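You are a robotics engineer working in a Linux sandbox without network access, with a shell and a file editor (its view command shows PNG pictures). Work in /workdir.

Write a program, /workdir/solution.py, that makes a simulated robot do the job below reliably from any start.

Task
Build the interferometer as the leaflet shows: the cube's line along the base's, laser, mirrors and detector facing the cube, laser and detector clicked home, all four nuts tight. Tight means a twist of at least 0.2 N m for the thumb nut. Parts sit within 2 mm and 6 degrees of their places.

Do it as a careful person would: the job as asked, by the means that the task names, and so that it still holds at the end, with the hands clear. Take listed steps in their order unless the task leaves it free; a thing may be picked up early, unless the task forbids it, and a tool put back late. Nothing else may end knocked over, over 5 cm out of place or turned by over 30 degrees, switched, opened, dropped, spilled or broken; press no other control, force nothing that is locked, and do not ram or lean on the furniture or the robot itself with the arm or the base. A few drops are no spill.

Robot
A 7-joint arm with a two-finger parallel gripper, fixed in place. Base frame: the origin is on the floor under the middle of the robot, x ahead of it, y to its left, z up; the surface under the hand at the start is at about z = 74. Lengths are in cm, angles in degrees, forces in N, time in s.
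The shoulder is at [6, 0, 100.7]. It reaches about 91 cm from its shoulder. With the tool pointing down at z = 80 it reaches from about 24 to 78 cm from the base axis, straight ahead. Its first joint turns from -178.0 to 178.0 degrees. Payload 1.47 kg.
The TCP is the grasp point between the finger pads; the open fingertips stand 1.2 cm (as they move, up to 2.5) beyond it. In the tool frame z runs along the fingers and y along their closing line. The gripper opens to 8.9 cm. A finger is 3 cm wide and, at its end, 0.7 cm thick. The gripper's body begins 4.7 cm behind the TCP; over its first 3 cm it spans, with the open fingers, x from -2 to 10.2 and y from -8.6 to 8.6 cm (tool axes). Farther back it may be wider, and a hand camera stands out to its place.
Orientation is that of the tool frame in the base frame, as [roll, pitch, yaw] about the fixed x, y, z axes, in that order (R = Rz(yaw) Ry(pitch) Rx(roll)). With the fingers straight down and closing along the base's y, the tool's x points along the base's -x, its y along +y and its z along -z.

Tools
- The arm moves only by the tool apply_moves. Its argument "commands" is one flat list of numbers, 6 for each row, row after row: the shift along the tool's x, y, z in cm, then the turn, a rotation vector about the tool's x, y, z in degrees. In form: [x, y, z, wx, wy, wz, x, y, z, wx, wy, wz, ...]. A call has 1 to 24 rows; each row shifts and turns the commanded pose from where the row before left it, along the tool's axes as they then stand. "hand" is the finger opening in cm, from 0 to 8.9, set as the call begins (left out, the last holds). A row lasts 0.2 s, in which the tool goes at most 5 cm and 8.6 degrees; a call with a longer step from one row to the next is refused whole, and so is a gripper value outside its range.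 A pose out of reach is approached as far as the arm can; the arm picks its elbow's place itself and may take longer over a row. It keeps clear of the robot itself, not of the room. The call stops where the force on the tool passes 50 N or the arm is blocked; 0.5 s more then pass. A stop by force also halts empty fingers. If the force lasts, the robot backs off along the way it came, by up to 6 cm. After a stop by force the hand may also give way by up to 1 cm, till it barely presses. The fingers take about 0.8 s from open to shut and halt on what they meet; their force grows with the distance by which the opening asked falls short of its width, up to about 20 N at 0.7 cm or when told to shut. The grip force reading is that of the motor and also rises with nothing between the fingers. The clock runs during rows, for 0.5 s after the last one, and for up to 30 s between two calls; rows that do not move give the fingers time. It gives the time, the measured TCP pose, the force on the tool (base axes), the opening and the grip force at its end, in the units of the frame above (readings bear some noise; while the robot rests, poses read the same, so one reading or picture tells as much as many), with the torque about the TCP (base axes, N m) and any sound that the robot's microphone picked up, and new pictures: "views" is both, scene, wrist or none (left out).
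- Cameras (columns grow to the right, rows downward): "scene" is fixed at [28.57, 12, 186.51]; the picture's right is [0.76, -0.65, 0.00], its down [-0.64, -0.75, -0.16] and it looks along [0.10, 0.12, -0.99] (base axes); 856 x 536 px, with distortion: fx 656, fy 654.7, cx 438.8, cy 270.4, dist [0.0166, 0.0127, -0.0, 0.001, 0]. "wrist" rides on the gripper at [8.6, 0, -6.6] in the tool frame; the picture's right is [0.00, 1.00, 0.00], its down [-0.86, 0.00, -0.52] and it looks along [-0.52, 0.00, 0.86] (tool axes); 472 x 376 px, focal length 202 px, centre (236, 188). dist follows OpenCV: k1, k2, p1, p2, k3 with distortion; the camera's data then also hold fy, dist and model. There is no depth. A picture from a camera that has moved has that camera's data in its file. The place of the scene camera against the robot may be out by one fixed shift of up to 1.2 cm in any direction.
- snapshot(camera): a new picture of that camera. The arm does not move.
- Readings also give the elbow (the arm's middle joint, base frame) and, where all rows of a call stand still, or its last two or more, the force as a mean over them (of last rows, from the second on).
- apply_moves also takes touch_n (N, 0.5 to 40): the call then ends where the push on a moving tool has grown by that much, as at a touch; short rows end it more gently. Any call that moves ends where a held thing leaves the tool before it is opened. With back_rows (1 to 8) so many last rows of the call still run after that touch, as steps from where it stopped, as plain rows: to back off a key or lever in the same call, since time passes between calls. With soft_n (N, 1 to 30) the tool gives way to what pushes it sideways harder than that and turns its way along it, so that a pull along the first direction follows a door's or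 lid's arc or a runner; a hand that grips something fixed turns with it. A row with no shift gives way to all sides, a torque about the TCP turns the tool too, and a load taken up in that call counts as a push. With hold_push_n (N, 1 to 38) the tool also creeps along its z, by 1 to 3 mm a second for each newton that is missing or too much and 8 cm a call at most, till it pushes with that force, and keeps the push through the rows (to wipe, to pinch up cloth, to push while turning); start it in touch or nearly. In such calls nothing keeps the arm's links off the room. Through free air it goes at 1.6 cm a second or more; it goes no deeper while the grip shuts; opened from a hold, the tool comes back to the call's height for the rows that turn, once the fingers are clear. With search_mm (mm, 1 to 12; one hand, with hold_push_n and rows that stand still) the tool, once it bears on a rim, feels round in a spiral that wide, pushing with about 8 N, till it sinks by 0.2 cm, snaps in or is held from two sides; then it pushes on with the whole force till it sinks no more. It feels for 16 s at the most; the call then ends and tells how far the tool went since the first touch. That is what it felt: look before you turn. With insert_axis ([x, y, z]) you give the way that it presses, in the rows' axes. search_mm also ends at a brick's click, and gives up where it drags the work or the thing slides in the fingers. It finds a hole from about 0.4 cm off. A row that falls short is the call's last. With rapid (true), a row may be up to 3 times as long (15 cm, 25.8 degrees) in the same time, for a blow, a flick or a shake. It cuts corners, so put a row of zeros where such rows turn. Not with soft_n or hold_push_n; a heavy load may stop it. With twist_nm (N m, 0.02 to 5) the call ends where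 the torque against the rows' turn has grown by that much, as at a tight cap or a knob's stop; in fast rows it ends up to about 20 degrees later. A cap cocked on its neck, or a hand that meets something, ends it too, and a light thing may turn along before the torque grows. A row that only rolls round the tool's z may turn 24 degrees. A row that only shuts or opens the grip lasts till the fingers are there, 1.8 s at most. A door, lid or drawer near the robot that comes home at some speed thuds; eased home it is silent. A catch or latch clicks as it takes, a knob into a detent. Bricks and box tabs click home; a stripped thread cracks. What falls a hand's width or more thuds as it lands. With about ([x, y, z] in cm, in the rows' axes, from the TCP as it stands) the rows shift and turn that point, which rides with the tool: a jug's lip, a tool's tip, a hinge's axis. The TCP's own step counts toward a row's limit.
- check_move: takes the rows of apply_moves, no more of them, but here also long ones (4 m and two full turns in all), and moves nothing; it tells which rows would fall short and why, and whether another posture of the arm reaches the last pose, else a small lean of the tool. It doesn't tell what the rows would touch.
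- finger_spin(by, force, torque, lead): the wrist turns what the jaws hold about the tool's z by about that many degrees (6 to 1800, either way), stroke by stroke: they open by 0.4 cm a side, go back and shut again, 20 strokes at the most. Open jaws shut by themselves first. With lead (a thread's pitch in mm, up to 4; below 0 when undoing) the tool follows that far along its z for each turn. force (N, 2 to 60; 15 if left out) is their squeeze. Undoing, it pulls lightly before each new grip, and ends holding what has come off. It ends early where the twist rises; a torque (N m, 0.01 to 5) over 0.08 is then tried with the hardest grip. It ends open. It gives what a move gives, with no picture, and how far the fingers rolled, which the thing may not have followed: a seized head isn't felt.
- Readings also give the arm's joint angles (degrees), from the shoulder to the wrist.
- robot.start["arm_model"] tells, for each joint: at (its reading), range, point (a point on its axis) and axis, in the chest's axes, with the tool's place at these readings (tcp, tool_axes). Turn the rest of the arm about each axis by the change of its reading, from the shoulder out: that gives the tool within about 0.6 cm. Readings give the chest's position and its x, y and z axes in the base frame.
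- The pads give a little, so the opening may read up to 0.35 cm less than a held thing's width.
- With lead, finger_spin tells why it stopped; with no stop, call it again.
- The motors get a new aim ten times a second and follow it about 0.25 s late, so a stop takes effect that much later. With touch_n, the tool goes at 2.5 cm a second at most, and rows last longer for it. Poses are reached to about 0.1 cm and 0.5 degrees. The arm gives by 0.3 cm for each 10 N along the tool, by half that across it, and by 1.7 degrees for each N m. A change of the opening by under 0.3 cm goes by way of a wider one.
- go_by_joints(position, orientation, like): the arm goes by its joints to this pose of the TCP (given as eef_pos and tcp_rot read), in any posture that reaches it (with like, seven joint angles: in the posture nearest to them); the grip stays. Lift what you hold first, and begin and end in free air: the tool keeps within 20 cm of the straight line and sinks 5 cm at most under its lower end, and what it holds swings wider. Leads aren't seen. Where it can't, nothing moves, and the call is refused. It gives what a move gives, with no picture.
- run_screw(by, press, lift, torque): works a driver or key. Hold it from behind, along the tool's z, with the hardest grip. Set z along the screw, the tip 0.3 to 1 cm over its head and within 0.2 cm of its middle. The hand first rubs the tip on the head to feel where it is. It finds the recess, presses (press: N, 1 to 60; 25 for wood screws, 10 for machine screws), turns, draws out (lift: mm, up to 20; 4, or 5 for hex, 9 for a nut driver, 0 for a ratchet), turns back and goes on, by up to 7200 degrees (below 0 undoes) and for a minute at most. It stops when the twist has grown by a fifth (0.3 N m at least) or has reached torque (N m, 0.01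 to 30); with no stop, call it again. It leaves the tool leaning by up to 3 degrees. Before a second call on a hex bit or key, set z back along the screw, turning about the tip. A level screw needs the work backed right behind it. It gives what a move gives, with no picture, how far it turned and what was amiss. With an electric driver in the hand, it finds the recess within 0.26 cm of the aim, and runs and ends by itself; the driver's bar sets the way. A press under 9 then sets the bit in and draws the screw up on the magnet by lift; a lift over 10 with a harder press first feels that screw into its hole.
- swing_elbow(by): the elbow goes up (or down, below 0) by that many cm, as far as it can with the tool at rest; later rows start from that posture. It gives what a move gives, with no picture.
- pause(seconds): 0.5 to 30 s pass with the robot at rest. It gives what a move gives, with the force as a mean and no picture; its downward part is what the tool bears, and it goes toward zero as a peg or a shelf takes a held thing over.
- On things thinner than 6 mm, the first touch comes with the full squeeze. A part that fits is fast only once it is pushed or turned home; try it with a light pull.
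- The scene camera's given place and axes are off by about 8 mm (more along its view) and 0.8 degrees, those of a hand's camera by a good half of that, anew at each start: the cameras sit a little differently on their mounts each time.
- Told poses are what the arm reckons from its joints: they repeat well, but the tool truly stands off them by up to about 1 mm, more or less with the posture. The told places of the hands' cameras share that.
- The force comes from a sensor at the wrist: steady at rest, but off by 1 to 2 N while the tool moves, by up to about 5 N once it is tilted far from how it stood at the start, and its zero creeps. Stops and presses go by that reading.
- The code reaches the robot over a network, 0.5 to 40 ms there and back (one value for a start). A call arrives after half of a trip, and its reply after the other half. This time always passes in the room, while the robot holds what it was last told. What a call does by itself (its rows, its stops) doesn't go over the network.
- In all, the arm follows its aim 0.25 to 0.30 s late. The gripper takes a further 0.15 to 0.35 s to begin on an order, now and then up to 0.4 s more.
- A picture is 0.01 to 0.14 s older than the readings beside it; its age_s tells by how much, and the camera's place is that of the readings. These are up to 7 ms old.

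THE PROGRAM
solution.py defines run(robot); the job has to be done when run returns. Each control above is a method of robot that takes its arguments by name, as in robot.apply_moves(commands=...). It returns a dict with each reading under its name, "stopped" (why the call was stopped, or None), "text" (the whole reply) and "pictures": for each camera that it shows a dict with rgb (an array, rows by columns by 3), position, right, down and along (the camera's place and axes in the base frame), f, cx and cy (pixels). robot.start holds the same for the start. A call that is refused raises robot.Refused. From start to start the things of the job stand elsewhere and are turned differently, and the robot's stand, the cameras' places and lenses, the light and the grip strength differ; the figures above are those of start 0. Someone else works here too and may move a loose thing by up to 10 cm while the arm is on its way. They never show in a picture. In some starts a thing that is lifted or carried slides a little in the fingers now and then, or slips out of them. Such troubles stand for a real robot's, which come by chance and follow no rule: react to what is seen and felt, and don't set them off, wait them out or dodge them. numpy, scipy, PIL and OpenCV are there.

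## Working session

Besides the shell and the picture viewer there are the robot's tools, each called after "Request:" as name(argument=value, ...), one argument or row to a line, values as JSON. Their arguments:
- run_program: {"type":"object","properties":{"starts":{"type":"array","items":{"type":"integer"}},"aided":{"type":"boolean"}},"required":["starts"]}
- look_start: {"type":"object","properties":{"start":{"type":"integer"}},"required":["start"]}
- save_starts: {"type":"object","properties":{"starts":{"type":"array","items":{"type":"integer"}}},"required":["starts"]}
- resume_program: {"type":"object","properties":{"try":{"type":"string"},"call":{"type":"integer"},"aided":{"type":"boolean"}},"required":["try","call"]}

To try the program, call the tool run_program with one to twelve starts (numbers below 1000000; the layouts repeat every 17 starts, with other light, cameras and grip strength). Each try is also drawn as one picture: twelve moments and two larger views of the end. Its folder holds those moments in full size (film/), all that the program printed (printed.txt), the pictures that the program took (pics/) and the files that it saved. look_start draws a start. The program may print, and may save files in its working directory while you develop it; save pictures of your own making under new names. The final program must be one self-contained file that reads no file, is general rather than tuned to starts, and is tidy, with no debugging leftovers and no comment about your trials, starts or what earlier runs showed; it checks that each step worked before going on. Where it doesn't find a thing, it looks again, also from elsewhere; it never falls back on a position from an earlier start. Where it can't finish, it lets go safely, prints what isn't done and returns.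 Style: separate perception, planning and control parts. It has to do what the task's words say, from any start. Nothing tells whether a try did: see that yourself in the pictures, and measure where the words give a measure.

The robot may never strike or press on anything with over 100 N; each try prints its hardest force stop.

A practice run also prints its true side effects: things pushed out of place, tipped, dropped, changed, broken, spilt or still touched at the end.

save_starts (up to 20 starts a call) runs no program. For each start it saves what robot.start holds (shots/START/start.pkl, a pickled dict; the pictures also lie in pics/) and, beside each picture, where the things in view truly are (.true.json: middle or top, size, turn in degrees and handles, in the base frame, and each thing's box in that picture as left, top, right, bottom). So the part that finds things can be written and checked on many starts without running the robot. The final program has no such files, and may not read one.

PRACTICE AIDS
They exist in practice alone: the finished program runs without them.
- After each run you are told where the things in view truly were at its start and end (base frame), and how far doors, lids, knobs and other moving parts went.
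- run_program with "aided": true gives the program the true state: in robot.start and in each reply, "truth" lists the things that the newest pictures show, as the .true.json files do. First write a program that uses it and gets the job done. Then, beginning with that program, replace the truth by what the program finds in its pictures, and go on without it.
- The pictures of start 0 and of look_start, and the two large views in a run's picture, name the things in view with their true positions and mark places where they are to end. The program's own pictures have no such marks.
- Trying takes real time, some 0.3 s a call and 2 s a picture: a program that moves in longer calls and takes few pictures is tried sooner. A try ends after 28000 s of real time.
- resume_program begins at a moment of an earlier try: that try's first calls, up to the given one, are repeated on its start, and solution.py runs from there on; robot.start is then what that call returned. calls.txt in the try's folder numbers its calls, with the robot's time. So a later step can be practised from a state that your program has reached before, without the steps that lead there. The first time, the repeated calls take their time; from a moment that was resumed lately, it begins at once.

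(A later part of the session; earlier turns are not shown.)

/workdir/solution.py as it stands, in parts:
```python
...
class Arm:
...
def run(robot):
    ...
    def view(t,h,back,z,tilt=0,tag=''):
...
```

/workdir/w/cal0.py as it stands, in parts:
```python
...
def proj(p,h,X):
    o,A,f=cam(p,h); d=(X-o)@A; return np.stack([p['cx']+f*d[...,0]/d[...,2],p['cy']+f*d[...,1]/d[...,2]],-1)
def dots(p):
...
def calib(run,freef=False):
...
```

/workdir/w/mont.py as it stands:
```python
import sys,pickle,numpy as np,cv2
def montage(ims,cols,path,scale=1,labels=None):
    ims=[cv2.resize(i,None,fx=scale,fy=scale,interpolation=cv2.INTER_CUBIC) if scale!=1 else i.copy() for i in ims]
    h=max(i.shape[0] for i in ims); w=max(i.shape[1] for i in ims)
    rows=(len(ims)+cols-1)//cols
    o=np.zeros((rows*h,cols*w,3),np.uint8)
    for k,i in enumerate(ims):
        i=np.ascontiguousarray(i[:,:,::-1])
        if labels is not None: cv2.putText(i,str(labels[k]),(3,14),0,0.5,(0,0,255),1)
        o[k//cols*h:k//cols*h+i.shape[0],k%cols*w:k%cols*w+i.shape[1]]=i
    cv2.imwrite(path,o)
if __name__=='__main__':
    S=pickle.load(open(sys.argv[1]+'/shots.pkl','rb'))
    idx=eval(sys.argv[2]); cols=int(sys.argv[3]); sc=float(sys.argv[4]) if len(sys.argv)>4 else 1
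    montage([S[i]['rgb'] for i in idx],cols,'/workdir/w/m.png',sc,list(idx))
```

View /workdir/w/m.png

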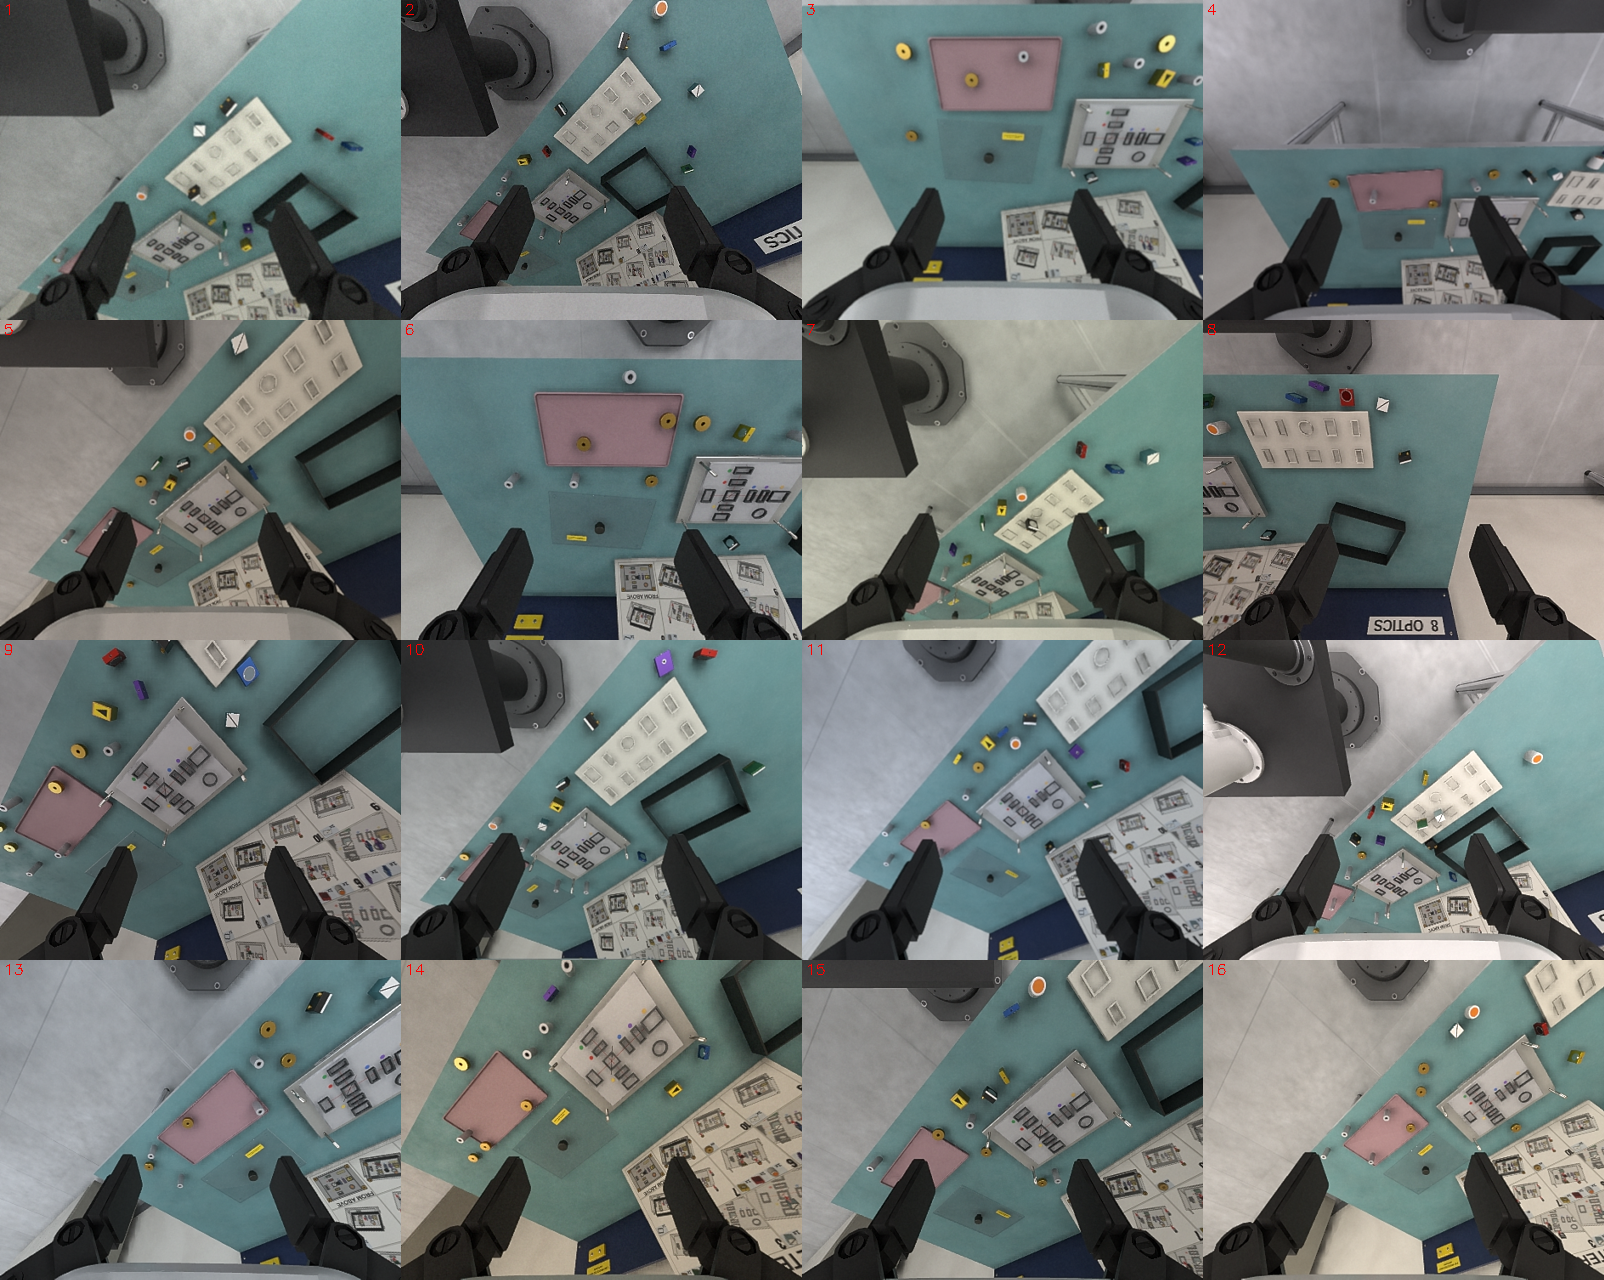

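```bash
cd /workdir; cat > w/cal2.py <<'E'
from cal0 import *
def match(p,h,X,T,reach):
    uv=proj(p,h,X); t=proj(p,h,X+T*0.05)-uv; t/=np.linalg.norm(t,axis=1,keepdims=True); n=t[:,::-1]*[1,-1]
    s=np.arange(-reach-1,reach+1.01,0.25); im=p['rgb'].astype('f4'); pr=0
    for k in(-1,0,1):
        q=(uv[:,None]+s[None,:,None]*n[:,None]+k*t[:,None]).astype('f4'); pr=pr+cv2.remap(im,q[...,0],q[...,1],cv2.INTER_CUBIC)/3
    g=np.linalg.norm(pr[:,4:]-pr[:,:-4],axis=2); s=s[2:-2]
    pk=(g[:,1:-1]>=g[:,2:])&(g[:,1:-1]>=g[:,:-2]); sc=g[:,1:-1]*pk*np.exp(-.5*(s[1:-1]/reach*1.5)**2); k=sc.argmax(1)+1; i=np.arange(len(k))
    a,b,c=g[i,k-1],g[i,k],g[i,k+1]; off=s[k]+0.25*0.5*(a-c)/np.minimum(a-2*b+c,-1e-6)
    ok=(sc.max(1)>12)&(uv[:,0]>5)&(uv[:,0]<467)&(uv[:,1]>5)&(uv[:,1]<215+60*(abs(uv[:,0]-236)<60))
    return uv+off[:,None]*n,n,ok
def rect(cx,cy,a,b,z,n=8):
    t=np.linspace(-.75,.75,n); X=[];T=[];N=[]
    for s in(-1,1):
        X+=[np.c_[cx+t*a/2,np.full(n,cy+s*b/2),np.full(n,z)],np.c_[np.full(n,cx+s*a/2),cy+t*b/2,np.full(n,z)]];T+=[[[1,0,0]]*n,[[0,1,0]]*n];N+=[[[0,s,0]]*n,[[s,0,0]]*n]
    return np.vstack(X),np.vstack(T)*1.,np.vstack(N)*1.
def circ(cx,cy,a,b,z,n=32):
    t=np.arange(n)*2*np.pi/n; N=np.c_[np.cos(t),np.sin(t),0*t]; return N*a/2+[cx,cy,z],np.c_[-N[:,1],N[:,0],0*t],N
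if __name__=='__main__':
 for run in('005_start0','005_start1'):
  S,r,obs,cols=calib(run); h=r.x[:7].copy(); h[6]=0; X=r.x[8:].reshape(-1,2); z0=r.x[7]
  if run[-1]=='1': X=X[[0,2,1,3,4,5]]
  D=np.array([[5.02,3.05],[5.01,-3.18],[-1.35,-2.15],[-3.9,-2.15],[-7.02,-2.15],[5.01,-5.8]])
  f=least_squares(lambda q:((D@np.array([[np.cos(q[2]),np.sin(q[2])],[-np.sin(q[2]),np.cos(q[2])]])+q[:2])-X).ravel(),[50,30,-.8]).x
  R=Rot.from_rotvec([0,0,f[2]]).as_matrix(); O=np.array([f[0],f[1],z0]); print(((X-f[:2])@R[:2,:2]).T)
  for name,fn,q in [('laser',rect,[-7.1,0,3.5,2.7,.4]),('ap',rect,[-3.9,0,1.5,3.1,.4]),('lens',rect,[-1.35,0,1.5,3.1,.4]),('cube',rect,[2.55,0,2.7,2.7,.4]),('m1',rect,[7.3,0,2.1,3.3,.4]),('m2',rect,[2.55,5.75,3.3,2.1,.4]),('wave',rect,[2.55,3.1,3.1,1.5,.4]),('filt',rect,[2.55,-3.2,3.1,1.5,.4]),('det',rect,[2.55,-5.85,3.3,1.6,.4]),('cart',circ,[-5.4,4.7,2.9,2.9,.4]),('deck',rect,[0,0,18.2,14.8,0]),('plate',rect,[0,0,24,17,-.6])]:
   for inner in ((0,1) if name not in('deck','plate') else (0,)):
    q=np.array(q,float)
    if inner: q[2:4]-=.55
    for reach in(2.5,2,1.5,1.5):
        M=[]
        for p in S:
            P,T,N=fn(*q); P=P@R.T+O; m,n,ok=match(p,h,P,T@R.T,reach)
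            ok&=(((p['position']-P)*(N@R.T)).sum(1)<0)!=inner
            M.append((m,n,ok))
        res=lambda q:np.concatenate([((proj(p,h,fn(*q)[0]@R.T+O)-m)*n).sum(1)[ok] for p,(m,n,ok) in zip(S,M)])
        rr=least_squares(res,q,loss='cauchy',f_scale=.3); q=rr.x
    print(name,inner,q,len(rr.fun),np.median(abs(rr.fun)).round(2))
E
python3 w/cal2.py; python3 - <<'E'
import sys; sys.path.insert(0,'w')
from cal0 import *
for s in range(17):
    d=pickle.load(open(f'shots/{s}/start.pkl','rb'));p=d['pictures']['wrist']; R=Rot.from_euler('xyz',d['tcp_rot'],degrees=True).as_matrix()
    print(s,(R.T@(p['position']-d['eef_pos'])).round(1),(R.T@p['along']).round(2),end=' | ')
E
```

```text
[[ 5.017  5.013 -1.355 -3.895 -7.02   5.011]
 [ 3.046 -3.182 -2.147 -2.153 -2.148 -5.797]]
laser 0 [-7.187  0.019  3.514  2.707  0.448] 196 0.13
laser 1 [-5.293 -0.012 -0.983  2.141  0.288] 121 0.17
ap 0 [-3.877  0.025  1.266  3.091  0.472] 206 0.1
ap 1 [-4.002  0.029  0.802  2.376  0.283] 157 0.19
lens 0 [-1.396  0.029  1.51   3.102  0.451] 192 0.09
lens 1 [-1.399 -0.027  0.8    2.485  0.276] 160 0.13
cube 0 [2.599 0.032 2.667 2.68  0.499] 200 0.09
cube 1 [2.593 0.03  2.048 2.038 0.361] 160 0.1
m1 0 [7.377 0.038 2.086 3.274 0.501] 200 0.11
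m1 1 [7.376 0.03  1.453 2.64  0.369] 152 0.13
m2 0 [2.586 5.811 3.273 2.087 0.492] 192 0.1
m2 1 [2.583 5.812 2.632 1.439 0.338] 164 0.1
wave 0 [2.592 3.118 3.07  1.488 0.498] 200 0.11
wave 1 [2.589 3.123 2.429 0.823 0.333] 154 0.11
filt 0 [ 2.604 -3.265  3.077  1.489  0.482] 200 0.1
filt 1 [ 2.599 -3.256  2.422  0.823  0.35 ] 159 0.12
det 0 [ 2.608 -5.956  3.281  1.506  0.475] 188 0.12
det 1 [ 2.606 -5.954  2.628  0.833  0.34 ] 168 0.15
cart 0 [-5.49   4.704  2.892  2.885  0.426] 202 0.11
cart 1 [-5.488  4.708  2.215  2.351  0.386] 157 0.13
deck 0 [ 0.     0.024 18.053 14.647  0.027] 287 0.23
plate 0 [ 0.008  0.023 23.795 16.85  -0.426] 278 0.18
[[ 5.004  4.992 -1.351 -3.877 -6.984  4.985]
 [ 3.019 -3.172 -2.151 -2.157 -2.147 -5.773]]
laser 0 [-7.137  0.016  3.474  2.645  0.424] 176 0.16
laser 1 [-4.234  0.113 -3.034  2.201  0.265] 93 0.19
ap 0 [-3.861  0.022  1.28   3.029  0.42 ] 191 0.16
ap 1 [-3.963  0.025  0.787  2.374  0.291] 111 0.2
lens 0 [-1.39   0.025  1.458  3.025  0.464] 173 0.12
lens 1 [-1.387  0.026  0.799  2.346  0.295] 113 0.17
cube 0 [2.579 0.03  2.655 2.665 0.444] 195 0.14
cube 1 [2.575 0.032 1.99  2.    0.269] 135 0.15
m1 0 [7.331 0.033 2.055 3.24  0.474] 178 0.17
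m1 1 [7.333 0.035 1.404 2.564 0.277] 121 0.19
m2 0 [2.576 5.774 3.27  2.08  0.43 ] 173 0.14
m2 1 [2.575 5.774 2.565 1.404 0.26 ] 127 0.18
wave 0 [2.573 3.094 3.045 1.466 0.454] 183 0.15
wave 1 [2.59  3.092 2.326 0.786 0.27 ] 107 0.12
filt 0 [ 2.579 -3.249  3.081  1.496  0.407] 173 0.15
filt 1 [ 2.585 -3.243  2.334  0.789  0.265] 125 0.17
det 0 [ 2.581 -5.919  3.261  1.504  0.421] 156 0.14
det 1 [ 2.582 -5.932  2.469  0.782  0.201] 103 0.2
cart 0 [-5.448  4.68   2.865 10.888  0.393] 179 0.17
cart 1 [-5.445  4.684  2.176 48.693  0.333] 141 0.18
deck 0 [ 0.005 -0.03  18.222 14.758 -0.123] 210 0.32
plate 0 [ 0.002  0.025 23.672 16.771 -0.4  ] 228 0.22
0 [ 8.6 -0.  -6.6] [-0.52 -0.    0.86] | 1 [ 8.6  0.  -6.6] [-0.52  0.    0.86] | 2 [ 8.7 -0.  -6.6] [-0.52 -0.    0.86] | 3 [ 8.7 -0.  -6.6] [-0.52  0.    0.86] | 4 [ 8.7  0.  -6.6] [-0.52  0.    0.86] | 5 [ 8.6  0.  -6.6] [-0.52 -0.    0.86] | 6 [ 8.6  0.  -6.6] [-0.52 -0.    0.86] | 7 [ 8.6  0.  -6.6] [-0.52 -0.    0.86] | 8 [ 8.7 -0.  -6.6] [-0.52  0.    0.86] | 9 [ 8.6 -0.  -6.6] [-0.52  0.    0.86] | 10 [ 8.6 -0.  -6.6] [-0.52 -0.    0.86] | 11 [ 8.7  0.  -6.5] [-0.52 -0.    0.86] | 12 [ 8.6 -0.  -6.6] [-0.52 -0.    0.86] | 13 [ 8.6 -0.  -6.6] [-0.52  0.    0.86] | 14 [ 8.7 -0.  -6.6] [-0.52 -0.    0.86] | 15 [ 8.7 -0.  -6.6] [-0.52  0.    0.86] | 16 [ 8.7  0.  -6.6] [-0.52 -0.    0.86] | 
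```

```bash
cd /workdir
mkdir -p src dev; cat > src/00_head.py <<'E'
"""Builds the table-top interferometer as its leaflet shows.

Lengths are in cm, angles in degrees, forces in N. The file has five parts: geometry, the shapes of
the kit, perception (wrist camera), planning (kinematics, clearances, grasps) and control (arm
motions and the assembly steps).
"""
import itertools
import math
from dataclasses import dataclass, field

import cv2
import numpy as np
from scipy.optimize import least_squares
from scipy.spatial.transform import Rotation


# ======================================================================================
# Geometry
# ======================================================================================

EX, EY, EZ = np.eye(3)


class Trouble(Exception):
    """A step did not work out; the caller may look again and retry."""


def unit(v):
    v = np.asarray(v, float)
    return v / np.maximum(np.linalg.norm(v, axis=-1, keepdims=True), 1e-12)


def turn(axis, degrees):
    """Rotation matrix, or a stack of them for an array of angles."""
    return Rotation.from_rotvec(np.multiply.outer(np.radians(degrees), unit(axis))).as_matrix()


def angle_between(a, b):
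    return math.degrees(math.acos(np.clip(unit(a) @ unit(b), -1, 1)))


def bearing(v):
    return math.degrees(math.atan2(v[1], v[0]))


def wrap(degrees, period=360):
    return (degrees + period / 2) % period - period / 2


def swing(a, b):
    """The least rotation that takes direction a to direction b."""
    axis = np.cross(a, b)
    if np.linalg.norm(axis) < 1e-9:
        axis = np.cross(a, EX if abs(unit(a)[0]) < 0.9 else EY)
    return turn(axis, angle_between(a, b))


class Pose:
    """A rigid transform."""

    def __init__(self, p=(0, 0, 0), R=np.eye(3)):
        self.p, self.R = np.array(p, float), np.array(R, float)

    def __matmul__(self, other):
        return Pose(self.p + self.R @ other.p, self.R @ other.R)

    def __call__(self, points):
        return np.asarray(points, float) @ self.R.T + self.p

    def inv(self):
        return Pose(-self.R.T @ self.p, self.R.T)

    def local(self, points):
        return (np.asarray(points, float) - self.p) @ self.R

    def shifted(self, shift):
        return Pose(self.p + shift, self.R)

    def raised(self, height):
        return self.shifted(EZ * height)

    def nudged(self, twist):
        """Shifted by twist[:3] and turned about its own origin by twist[3:] (radians), outer axes."""
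        return Pose(self.p + twist[:3], Rotation.from_rotvec(twist[3:]).as_matrix() @ self.R)

    def gap(self, other):
        """Distance and angle to another pose."""
        cosine = (np.trace(self.R.T @ other.R) - 1) / 2
        return float(np.linalg.norm(self.p - other.p)), math.degrees(math.acos(np.clip(cosine, -1, 1)))

    @property
    def yaw(self):
        return bearing(self.R[:, 0])

    @property
    def tilt(self):
        return angle_between(self.R[:, 2], EZ)


def level(p, yaw=0.0):
    return Pose(p, turn(EZ, yaw))


def hand_down(heading, lean=0.0):
    """Tool axes with the fingers down, the camera on the side 'heading', leaning towards it."""
    return turn(EZ, heading) @ turn(EY, lean) @ np.diag([1.0, -1.0, -1.0])
E
cat > src/30_kin.py <<'E'


# ======================================================================================
# Planning
# ======================================================================================

class Kinematics:
    """Forward and inverse kinematics from the robot's own description of its joints."""

    LIMIT_MARGIN = 4.0

    def __init__(self, start):
        model = start["arm_model"]
        self.at = np.array(model["at"], float)
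        self.low, self.high = np.array(model["range"], float).T
        chest = np.array(start["chest position"], float)
        self.points = np.array(model["point"], float) + chest
        self.axes = unit(model["axis"])
        self.cross = np.array([np.cross(np.eye(3), a) for a in self.axes])
        self.tool = Pose(np.array(model["tcp"]) + chest,
                         Rotation.from_matrix(np.array(model["tool_axes"]).T).as_matrix())
        self.shoulder = self.points[0]

    def forward(self, q):
        """The tool's pose, and each joint's point and axis."""
        a = np.radians(q - self.at)[:, None, None]
        turns = np.eye(3) + np.sin(a) * self.cross + (1 - np.cos(a)) * self.cross @ self.cross
        R, t = np.eye(3), np.zeros(3)
        points, axes = np.empty((7, 3)), np.empty((7, 3))
        for j in range(7):
            points[j], axes[j] = R @ self.points[j] + t, R @ self.axes[j]
            R = R @ turns[j]
            t = points[j] - R @ self.points[j]
        return Pose(t, R) @ self.tool, points, axes

    def descend(self, pose, q):
        """Joint angles near q that reach the pose, or None."""
        q = np.array(q, float)
        ease = np.array([1, 1, 0.35, 1, 1, 1, 1])
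        last = np.inf
        for step in range(60):
            tool, points, axes = self.forward(q)
            error = np.r_[pose.p - tool.p, 30 * Rotation.from_matrix(pose.R @ tool.R.T).as_rotvec()]
            size = np.linalg.norm(error)
            if size < 0.02:
                return q
            if step > 8 and size > 0.97 * last:
                return None
            last = size
            J = np.vstack([np.cross(axes, tool.p - points).T, 30 * axes.T]) * ease
            move = np.degrees(ease * (J.T @ np.linalg.solve(J @ J.T + np.eye(6), error)))
            q = np.clip(q + move * min(1, 25 / np.abs(move).max()),
                        self.low + self.LIMIT_MARGIN, self.high - self.LIMIT_MARGIN)
        return None

    def posture(self, pose, roll_room=6.0):
        """Elbow-up joint angles for the pose, with room left for the wrist to roll; else None."""
        wrist = pose.p - 15 * pose.R[:, 2] - self.shoulder
        if np.linalg.norm(wrist) > 78:
            return None
        azimuth = bearing(wrist)
        seed = np.array([azimuth, 20, 0, 90, 0, 70, 0.0])
        flange = self.forward(seed)[0].R
        rolled = flange.T @ swing(pose.R[:, 2], flange[:, 2]) @ pose.R
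        seed[6] = np.clip(bearing(rolled[:, 0]), -160, 160)
        q = self.descend(pose, seed)
        if q is None or abs(q[6]) > self.high[6] - roll_room or abs(q[2]) > 30 or q[3] < 28:
            return None
        return q

    def azimuth(self, point):
        return bearing(np.asarray(point) - self.shoulder)
E
cat > src/20_view.py <<'E'


# ======================================================================================
# Perception
# ======================================================================================

class View:
    """One picture of the wrist camera, with the tool's pose and opening at that moment."""

    def __init__(self, picture, tool, width, optics):
        self.rgb = np.ascontiguousarray(picture["rgb"])
        axes = np.array([picture["right"], picture["down"], picture["along"]], float).T
        self.told = Pose(picture["position"], Rotation.from_matrix(axes).as_matrix())
        self.f, self.centre = picture["f"], np.array([picture["cx"], picture["cy"]], float)
        self.tool, self.width, self.optics = tool, width, optics
        self.size = self.rgb.shape[1::-1]

    @property
    def camera(self):
        return self.told @ self.optics.correction

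    def project(self, points, camera=None):
        local = (camera or self.camera).local(points)
        return self.centre + self.f * local[..., :2] / np.maximum(local[..., 2:], 0.5)

    def on_plane(self, pixels, z):
        """Where the rays through the pixels meet the level plane at height z."""
        camera = self.camera
        xy = (np.asarray(pixels, float) - self.centre) / self.f
        rays = xy @ camera.R[:, :2].T + camera.R[:, 2]
        return camera.p + rays * ((z - camera.p[2]) / np.minimum(rays[..., 2:], -1e-3))

    def sample(self, image, points, outside=0):
        uv = self.project(points).astype(np.float32)
        return cv2.remap(image, uv[..., 0], uv[..., 1], cv2.INTER_LINEAR, borderValue=outside)


@dataclass
class Optics:
    """What the robot learns about its wrist camera: its true seat and its colour cast."""
    correction: Pose = field(default_factory=Pose)
    balance: np.ndarray = field(default_factory=lambda: np.ones(3))
E
cat > w/findbase.py <<'E'
SOCK=[(-7.2,0,2.8,2),(-4,0,.8,2.4),(-1.4,0,.8,2.4),(2.6,0,2,2),(7.4,0,1.4,2.6),(2.6,5.8,2.6,1.4),(2.6,3.1,2.4,.8),(2.6,-3.3,2.4,.8),(2.6,-6,2.6,.8)]
def highpass(g,s): return cv2.GaussianBlur(g,(0,0),0.8)-cv2.GaussianBlur(g,(0,0),s)
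def spot_base(view,table):
    cell=0.25; c=view.camera.p; n=200
    gx,gy=np.meshgrid(c[0]+cell*np.arange(-n,n),c[1]+cell*np.arange(-n,n))
    grey=np.log(view.rgb.mean(2).astype('f4')+25)
    top=view.sample(grey,np.dstack([gx,gy,np.full(gx.shape,table+2.1)]),4.8)
    top=np.clip(highpass(top,3),-.25,.25)
    best=(-1,None)
    k=np.arange(-40,41)*cell
    for yaw in range(0,360,4):
        P=np.dstack(np.meshgrid(k,k))@turn(EZ,yaw)[:2,:2]
        d=np.min([abs(np.max(abs(P-s[:2])-np.array(s[2:])/2-0.2,axis=2)) for s in SOCK]+[abs(np.linalg.norm(P-[-5.5,4.7],axis=2)-1.3)],0)
        t=highpass(np.clip(d/0.3,0,1).astype('f4'),3)
        r=cv2.matchTemplate(top,t,cv2.TM_CCOEFF_NORMED); _,m,_,(i,j)=cv2.minMaxLoc(r)
        if m>best[0]: best=(m,level([gx[j+40,i+40],gy[j+40,i+40],table+1.8],yaw))
    return best
E
cat src/00_head.py src/20_view.py src/30_kin.py w/findbase.py > w/t.py; cat >> w/t.py <<'E'
import pickle,time
for s in range(17):
    d=pickle.load(open(f'shots/{s}/start.pkl','rb')); t=time.time()
    v=View(d['pictures']['wrist'],None,8.9,Optics()); m,P=spot_base(v,74)
    k=Kinematics(d); t1=time.time(); q=k.posture(Pose([50,20,80],hand_down(100)))
    print(s,round(m,2),P.p.round(1),round(P.yaw),round(t1-t,2),q.round(0),round(time.time()-t1,4))
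E
python3 w/t.py
```

```text
0 0.66 [50.3 28.  75.8] -44 0.33 [ 24.  17.   0. 125.   0.  38. -76.] 0.001
1 0.22 [33.3 56.4 75.8] 56 0.32 [ 24.  17.   0. 125.   0.  38. -76.] 0.0009
2 0.23 [36.6 38.3 75.8] -48 0.31 [ 24.  17.   0. 125.  -0.  38. -76.] 0.0009
3 0.59 [ 45.8 -10.1  75.8] -92 0.31 [ 24.  17.   0. 125.   0.  38. -76.] 0.0008
4 0.24 [ 47.9 -61.8  75.8] 92 0.31 [ 24.  17.   0. 125.   0.  38. -76.] 0.0008
5 0.58 [46.4 32.2 75.8] -44 0.31 [ 24.  17.  -0. 125.  -0.  38. -76.] 0.0009
6 0.63 [57.7  0.8 75.8] -92 0.31 [ 24.  17.  -0. 125.  -0.  38. -76.] 0.0008
7 0.2 [-6.2 26.6 75.8] 88 0.31 [ 24.  17.  -0. 125.  -0.  38. -76.] 0.0008
8 0.27 [53.3 24.8 75.8] -112 0.31 [ 24.  17.  -0. 125.   0.  38. -76.] 0.0009
9 0.71 [51.2 22.  75.8] -44 0.31 [ 24.  17.  -0. 125.   0.  38. -76.] 0.0008
10 0.78 [42.7 35.4 75.8] -44 0.32 [ 24.  17.   0. 125.   0.  38. -76.] 0.0008
11 0.73 [54.4 33.  75.8] -44 0.32 [ 24.  17.  -0. 125.   0.  38. -76.] 0.0009
12 0.23 [27.1 53.  75.8] -136 0.31 [ 24.  17.   0. 125.  -0.  38. -76.] 0.0008
13 0.69 [43.7 29.8 75.8] -44 0.32 [ 24.  17.   0. 125.   0.  37. -76.] 0.0009
14 0.7 [40.  32.4 75.8] -44 0.33 [ 24.  17.   0. 125.  -0.  38. -76.] 0.0009
15 0.79 [39.9 32.7 75.8] -44 0.32 [ 24.  17.  -0. 125.  -0.  38. -76.] 0.0008
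16 0.76 [46.4 32.2 75.8] -44 0.32 [ 24.  17.   0. 125.  -0.  38. -76.] 0.0009
```

```bash
cd /workdir; cat > w/dots.py <<'E'

DECK_HEIGHT = 1.8
DOTS = np.array([[-7.042, -2.18, 0], [-3.912, -2.18, 0], [-1.369, -2.18, 0],
                 [5.03, 3.016, 0], [5.03, -3.211, 0], [5.03, -5.838, 0]])
DOT_TINTS = np.array([[180, 153, 82], [115, 82, 158], [65, 102, 172], [198, 171, 52], [178, 56, 51], [60, 140, 72]])


def chroma(rgb):
    logs = np.log(np.asarray(rgb, np.float32) + 20)
    return logs - logs.mean(-1, keepdims=True)


def find_dots(view, base, tolerance):
    """Pixels of those coloured dots of the deck that show whole, each near its expected place."""
    cell, found = 0.06, {}
    steps = np.arange(-round((tolerance + 0.9) / cell), round((tolerance + 0.9) / cell) + 1) * cell
    grid = np.dstack([*np.meshgrid(steps, steps), np.zeros((len(steps),) * 2)])
    for k, (dot, tint) in enumerate(zip(DOTS, chroma(DOT_TINTS))):
        patch = view.sample(view.rgb, base(grid + dot)).astype(np.float32)
        lit = patch.mean(2) > 0.6 * np.percentile(patch.mean(2), 80)
        if not lit.any():
            continue
        hue = chroma(patch)
        hue -= np.median(hue[lit], axis=0)
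        along = hue @ unit(tint)
        match = (along - 1.5 * np.linalg.norm(hue - along[..., None] * unit(tint), axis=2)).astype(np.float32)
        smooth = cv2.GaussianBlur(match, (0, 0), 0.2 / cell)
        smooth[np.linalg.norm(grid, axis=2) > tolerance] = -1
        middle = grid.reshape(-1, 3)[smooth.argmax()]
        if smooth.max() < 0.15 * np.linalg.norm(tint):
            continue
        colour = patch - patch.mean(2, keepdims=True)
        for _ in range(3):
            distance = np.linalg.norm(grid - middle, axis=2)
            core, ring = distance < 0.2, (distance > 0.62) & (distance < 0.8)
            if not ring.any() or not core.any():
                break
            ground = np.median(colour[ring], axis=0)
            full = colour[core].mean(0) - ground
            share = np.clip(((colour - ground) @ full / max(full @ full, 1) - 0.15) / 0.7, 0, 1)
            weight = share * (distance < 0.66)
            middle = np.tensordot(weight, grid, 2) / max(weight.sum(), 1e-6)
        else:
            spread = np.sqrt(np.linalg.eigvalsh(np.cov(grid[..., :2].reshape(-1, 2).T, aweights=weight.ravel() + 1e-9)))
            if 0.16 < spread[0] and spread[1] < 0.25 and spread[1] < 1.22 * spread[0] and share[ring].mean() < 0.06:
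                found[k] = view.project(base(middle + dot))
    return found


def calibrate(views, base, optics):
    """Finds the camera's true seat and the base's pose from the dots in several views."""
    for tolerance in (2.0, 0.8, 0.4):
        seen = [(view, find_dots(view, base, tolerance)) for view in views]
        seen = [(view, dots) for view, dots in seen if dots]
        if sum(len(dots) for _, dots in seen) < 20:
            raise Trouble("too few of the base's dots were seen")

        def misses(x):
            seat, pose = Pose().nudged(x[:6]), level(x[6:9], x[9])
            return np.concatenate([(view.project(pose(DOTS[list(dots)]), view.told @ seat)
                                    - list(dots.values())).ravel() for view, dots in seen] + [x[:3] / 3])

        guess = np.r_[optics.correction.p, Rotation.from_matrix(optics.correction.R).as_rotvec(), base.p, base.yaw]
        fit = least_squares(misses, least_squares(misses, guess, loss="soft_l1").x, loss="cauchy", f_scale=0.4)
        optics.correction, base = Pose().nudged(fit.x[:6]), level(fit.x[6:9], fit.x[9])
    if np.median(np.abs(fit.fun)) > 0.5:
        raise Trouble("the views of the base disagree")
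    return base, fit
E
cat > dev/collect.py <<'E'
import pickle
def run(robot):
    kin=Kinematics(robot.start); optics=Optics(); log=[]
    st={'rep':robot.start}
    def tool(): r=st['rep']; return Pose(r['eef_pos'],Rotation.from_euler('xyz',r['tcp_rot'],degrees=True).as_matrix())
    def shot(tag,**kw):
        r=st['rep']=robot.apply_moves(commands=[0]*(30 if kw else 6),views='wrist',**kw); v=View(r['pictures']['wrist'],tool(),r['width'],optics)
        log.append(dict(tag=tag,pic=r['pictures']['wrist'],tool=(v.tool.p,v.tool.R),width=r['width'],truth=r.get('truth'))); return v
    def cam_at(p,R,tag):
        p=np.array(p,float)
        for k in range(12):
            P=Pose(p-R@[8.6,0,-6.6],R); q=kin.posture(P)
            if q is not None: break
            d=unit((p-kin.shoulder)*[1,1,0]); p=p-d*2*np.sign(np.linalg.norm((p-kin.shoulder)[:2])-50)
        else: print('no posture',tag); return None
        try: st['rep']=robot.go_by_joints(position=P.p.tolist(),orientation=Rotation.from_matrix(R).as_euler('xyz',degrees=True).tolist(),like=q.tolist())
        except robot.Refused as e: print('refused',tag,e); return None
        if st['rep']['stopped']: print(st['rep']['stopped'])
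        return shot(tag)
    v=View(robot.start['pictures']['wrist'],tool(),8.9,optics); m,base=spot_base(v,74)
    for az in (20,-20,60,-60):
        if m>0.45: break
        v=cam_at(kin.shoulder*[1,1,0]+turn(EZ,az)@[55,0,112],hand_down(az,-25),'find'); m,base=spot_base(v,74)
    az=kin.azimuth(base.p); views=[]
    for h,back,z,lean in [(0,2,20,-25),(0,13,15,18),(80,7,17,0),(155,7,17,0),(90,0,19,-30),(-80,13,15,18),(-155,7,17,0),(-90,0,19,-30)]:
        v=cam_at(base.p+turn(EZ,az+h)@[back,0,z],hand_down(az+h,lean),'base')
        if v: views.append(v)
    base,fit=calibrate(views,base,optics)
    print(base.p.round(2),round(base.yaw,2),fit.x[:3].round(2),len(fit.fun)//2-1,np.median(abs(fit.fun)).round(2))
    for x,y in [(45,10),(42,-12),(24,-12),(25,10),(6,-12),(0,10),(-12,-12),(-25,10),(-30,-12),(-48,-12),(-45,10)]:
        p=base([x,y,25]); cam_at(p,hand_down(kin.azimuth(p),-25),'survey')
    p=base([24,-12,14]); cam_at(p,hand_down(kin.azimuth(p),-10),'close')
    p=base([26,4,17]); cam_at(p,hand_down(kin.azimuth(p),-20),'close')
    p=base([-25,-10,15]); cam_at(p,hand_down(kin.azimuth(p),-10),'close')
    p=base([0,-13,14]); cam_at(p,hand_down(kin.azimuth(p),-10),'close')
    if robot.start['eef_pos'][1]<-20:
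        p=base([-25,-45,25]); cam_at(p,hand_down(kin.azimuth(p),-25),'grip')
        for w in (6,4,2.4,0.8,0): shot('grip',hand=w)
    pickle.dump(dict(log=log,base=(base.p,base.R),corr=(optics.correction.p,optics.correction.R),start={k:v for k,v in robot.start.items() if k!='pictures'}),open('shots.pkl','wb'))
E
cat src/00_head.py src/20_view.py src/30_kin.py w/findbase.py w/dots.py > w/t.py; cp w/t.py solution.py; cat dev/collect.py >> solution.py;  cat >> w/t.py <<'E'
import pickle,time
for run,b in (('005_start0',level([50.3,28,75.8],-44)),('005_start1',level([54,33,75.8],-44))):
    S=[p for p in pickle.load(open(f'runs/{run}/shots.pkl','rb')) if p['tag']=='base']; o=Optics(); t=time.time()
    V=[View(p,None,8.9,o) for p in S]; b=spot_base(V[0],74)[1]; base,fit=calibrate(V,b,o); print(fit.x.round(3),len(fit.fun)//2,np.median(abs(fit.fun)),time.time()-t)
E
python3 w/t.py
```

```text
[ 7.7000e-02  4.2800e-01 -7.5800e-01 -3.0000e-03  4.0000e-03 -4.0000e-03
  5.0570e+01  2.9311e+01  7.5744e+01 -4.4985e+01] 66 0.12419708326490309 0.7108750343322754
[-1.8400e-01 -3.0400e-01  5.9000e-02  2.0000e-03  7.0000e-03 -1.0000e-03
  5.4149e+01  3.2895e+01  7.5766e+01 -4.5474e+01] 58 0.11501637696412104 0.6639516353607178
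```

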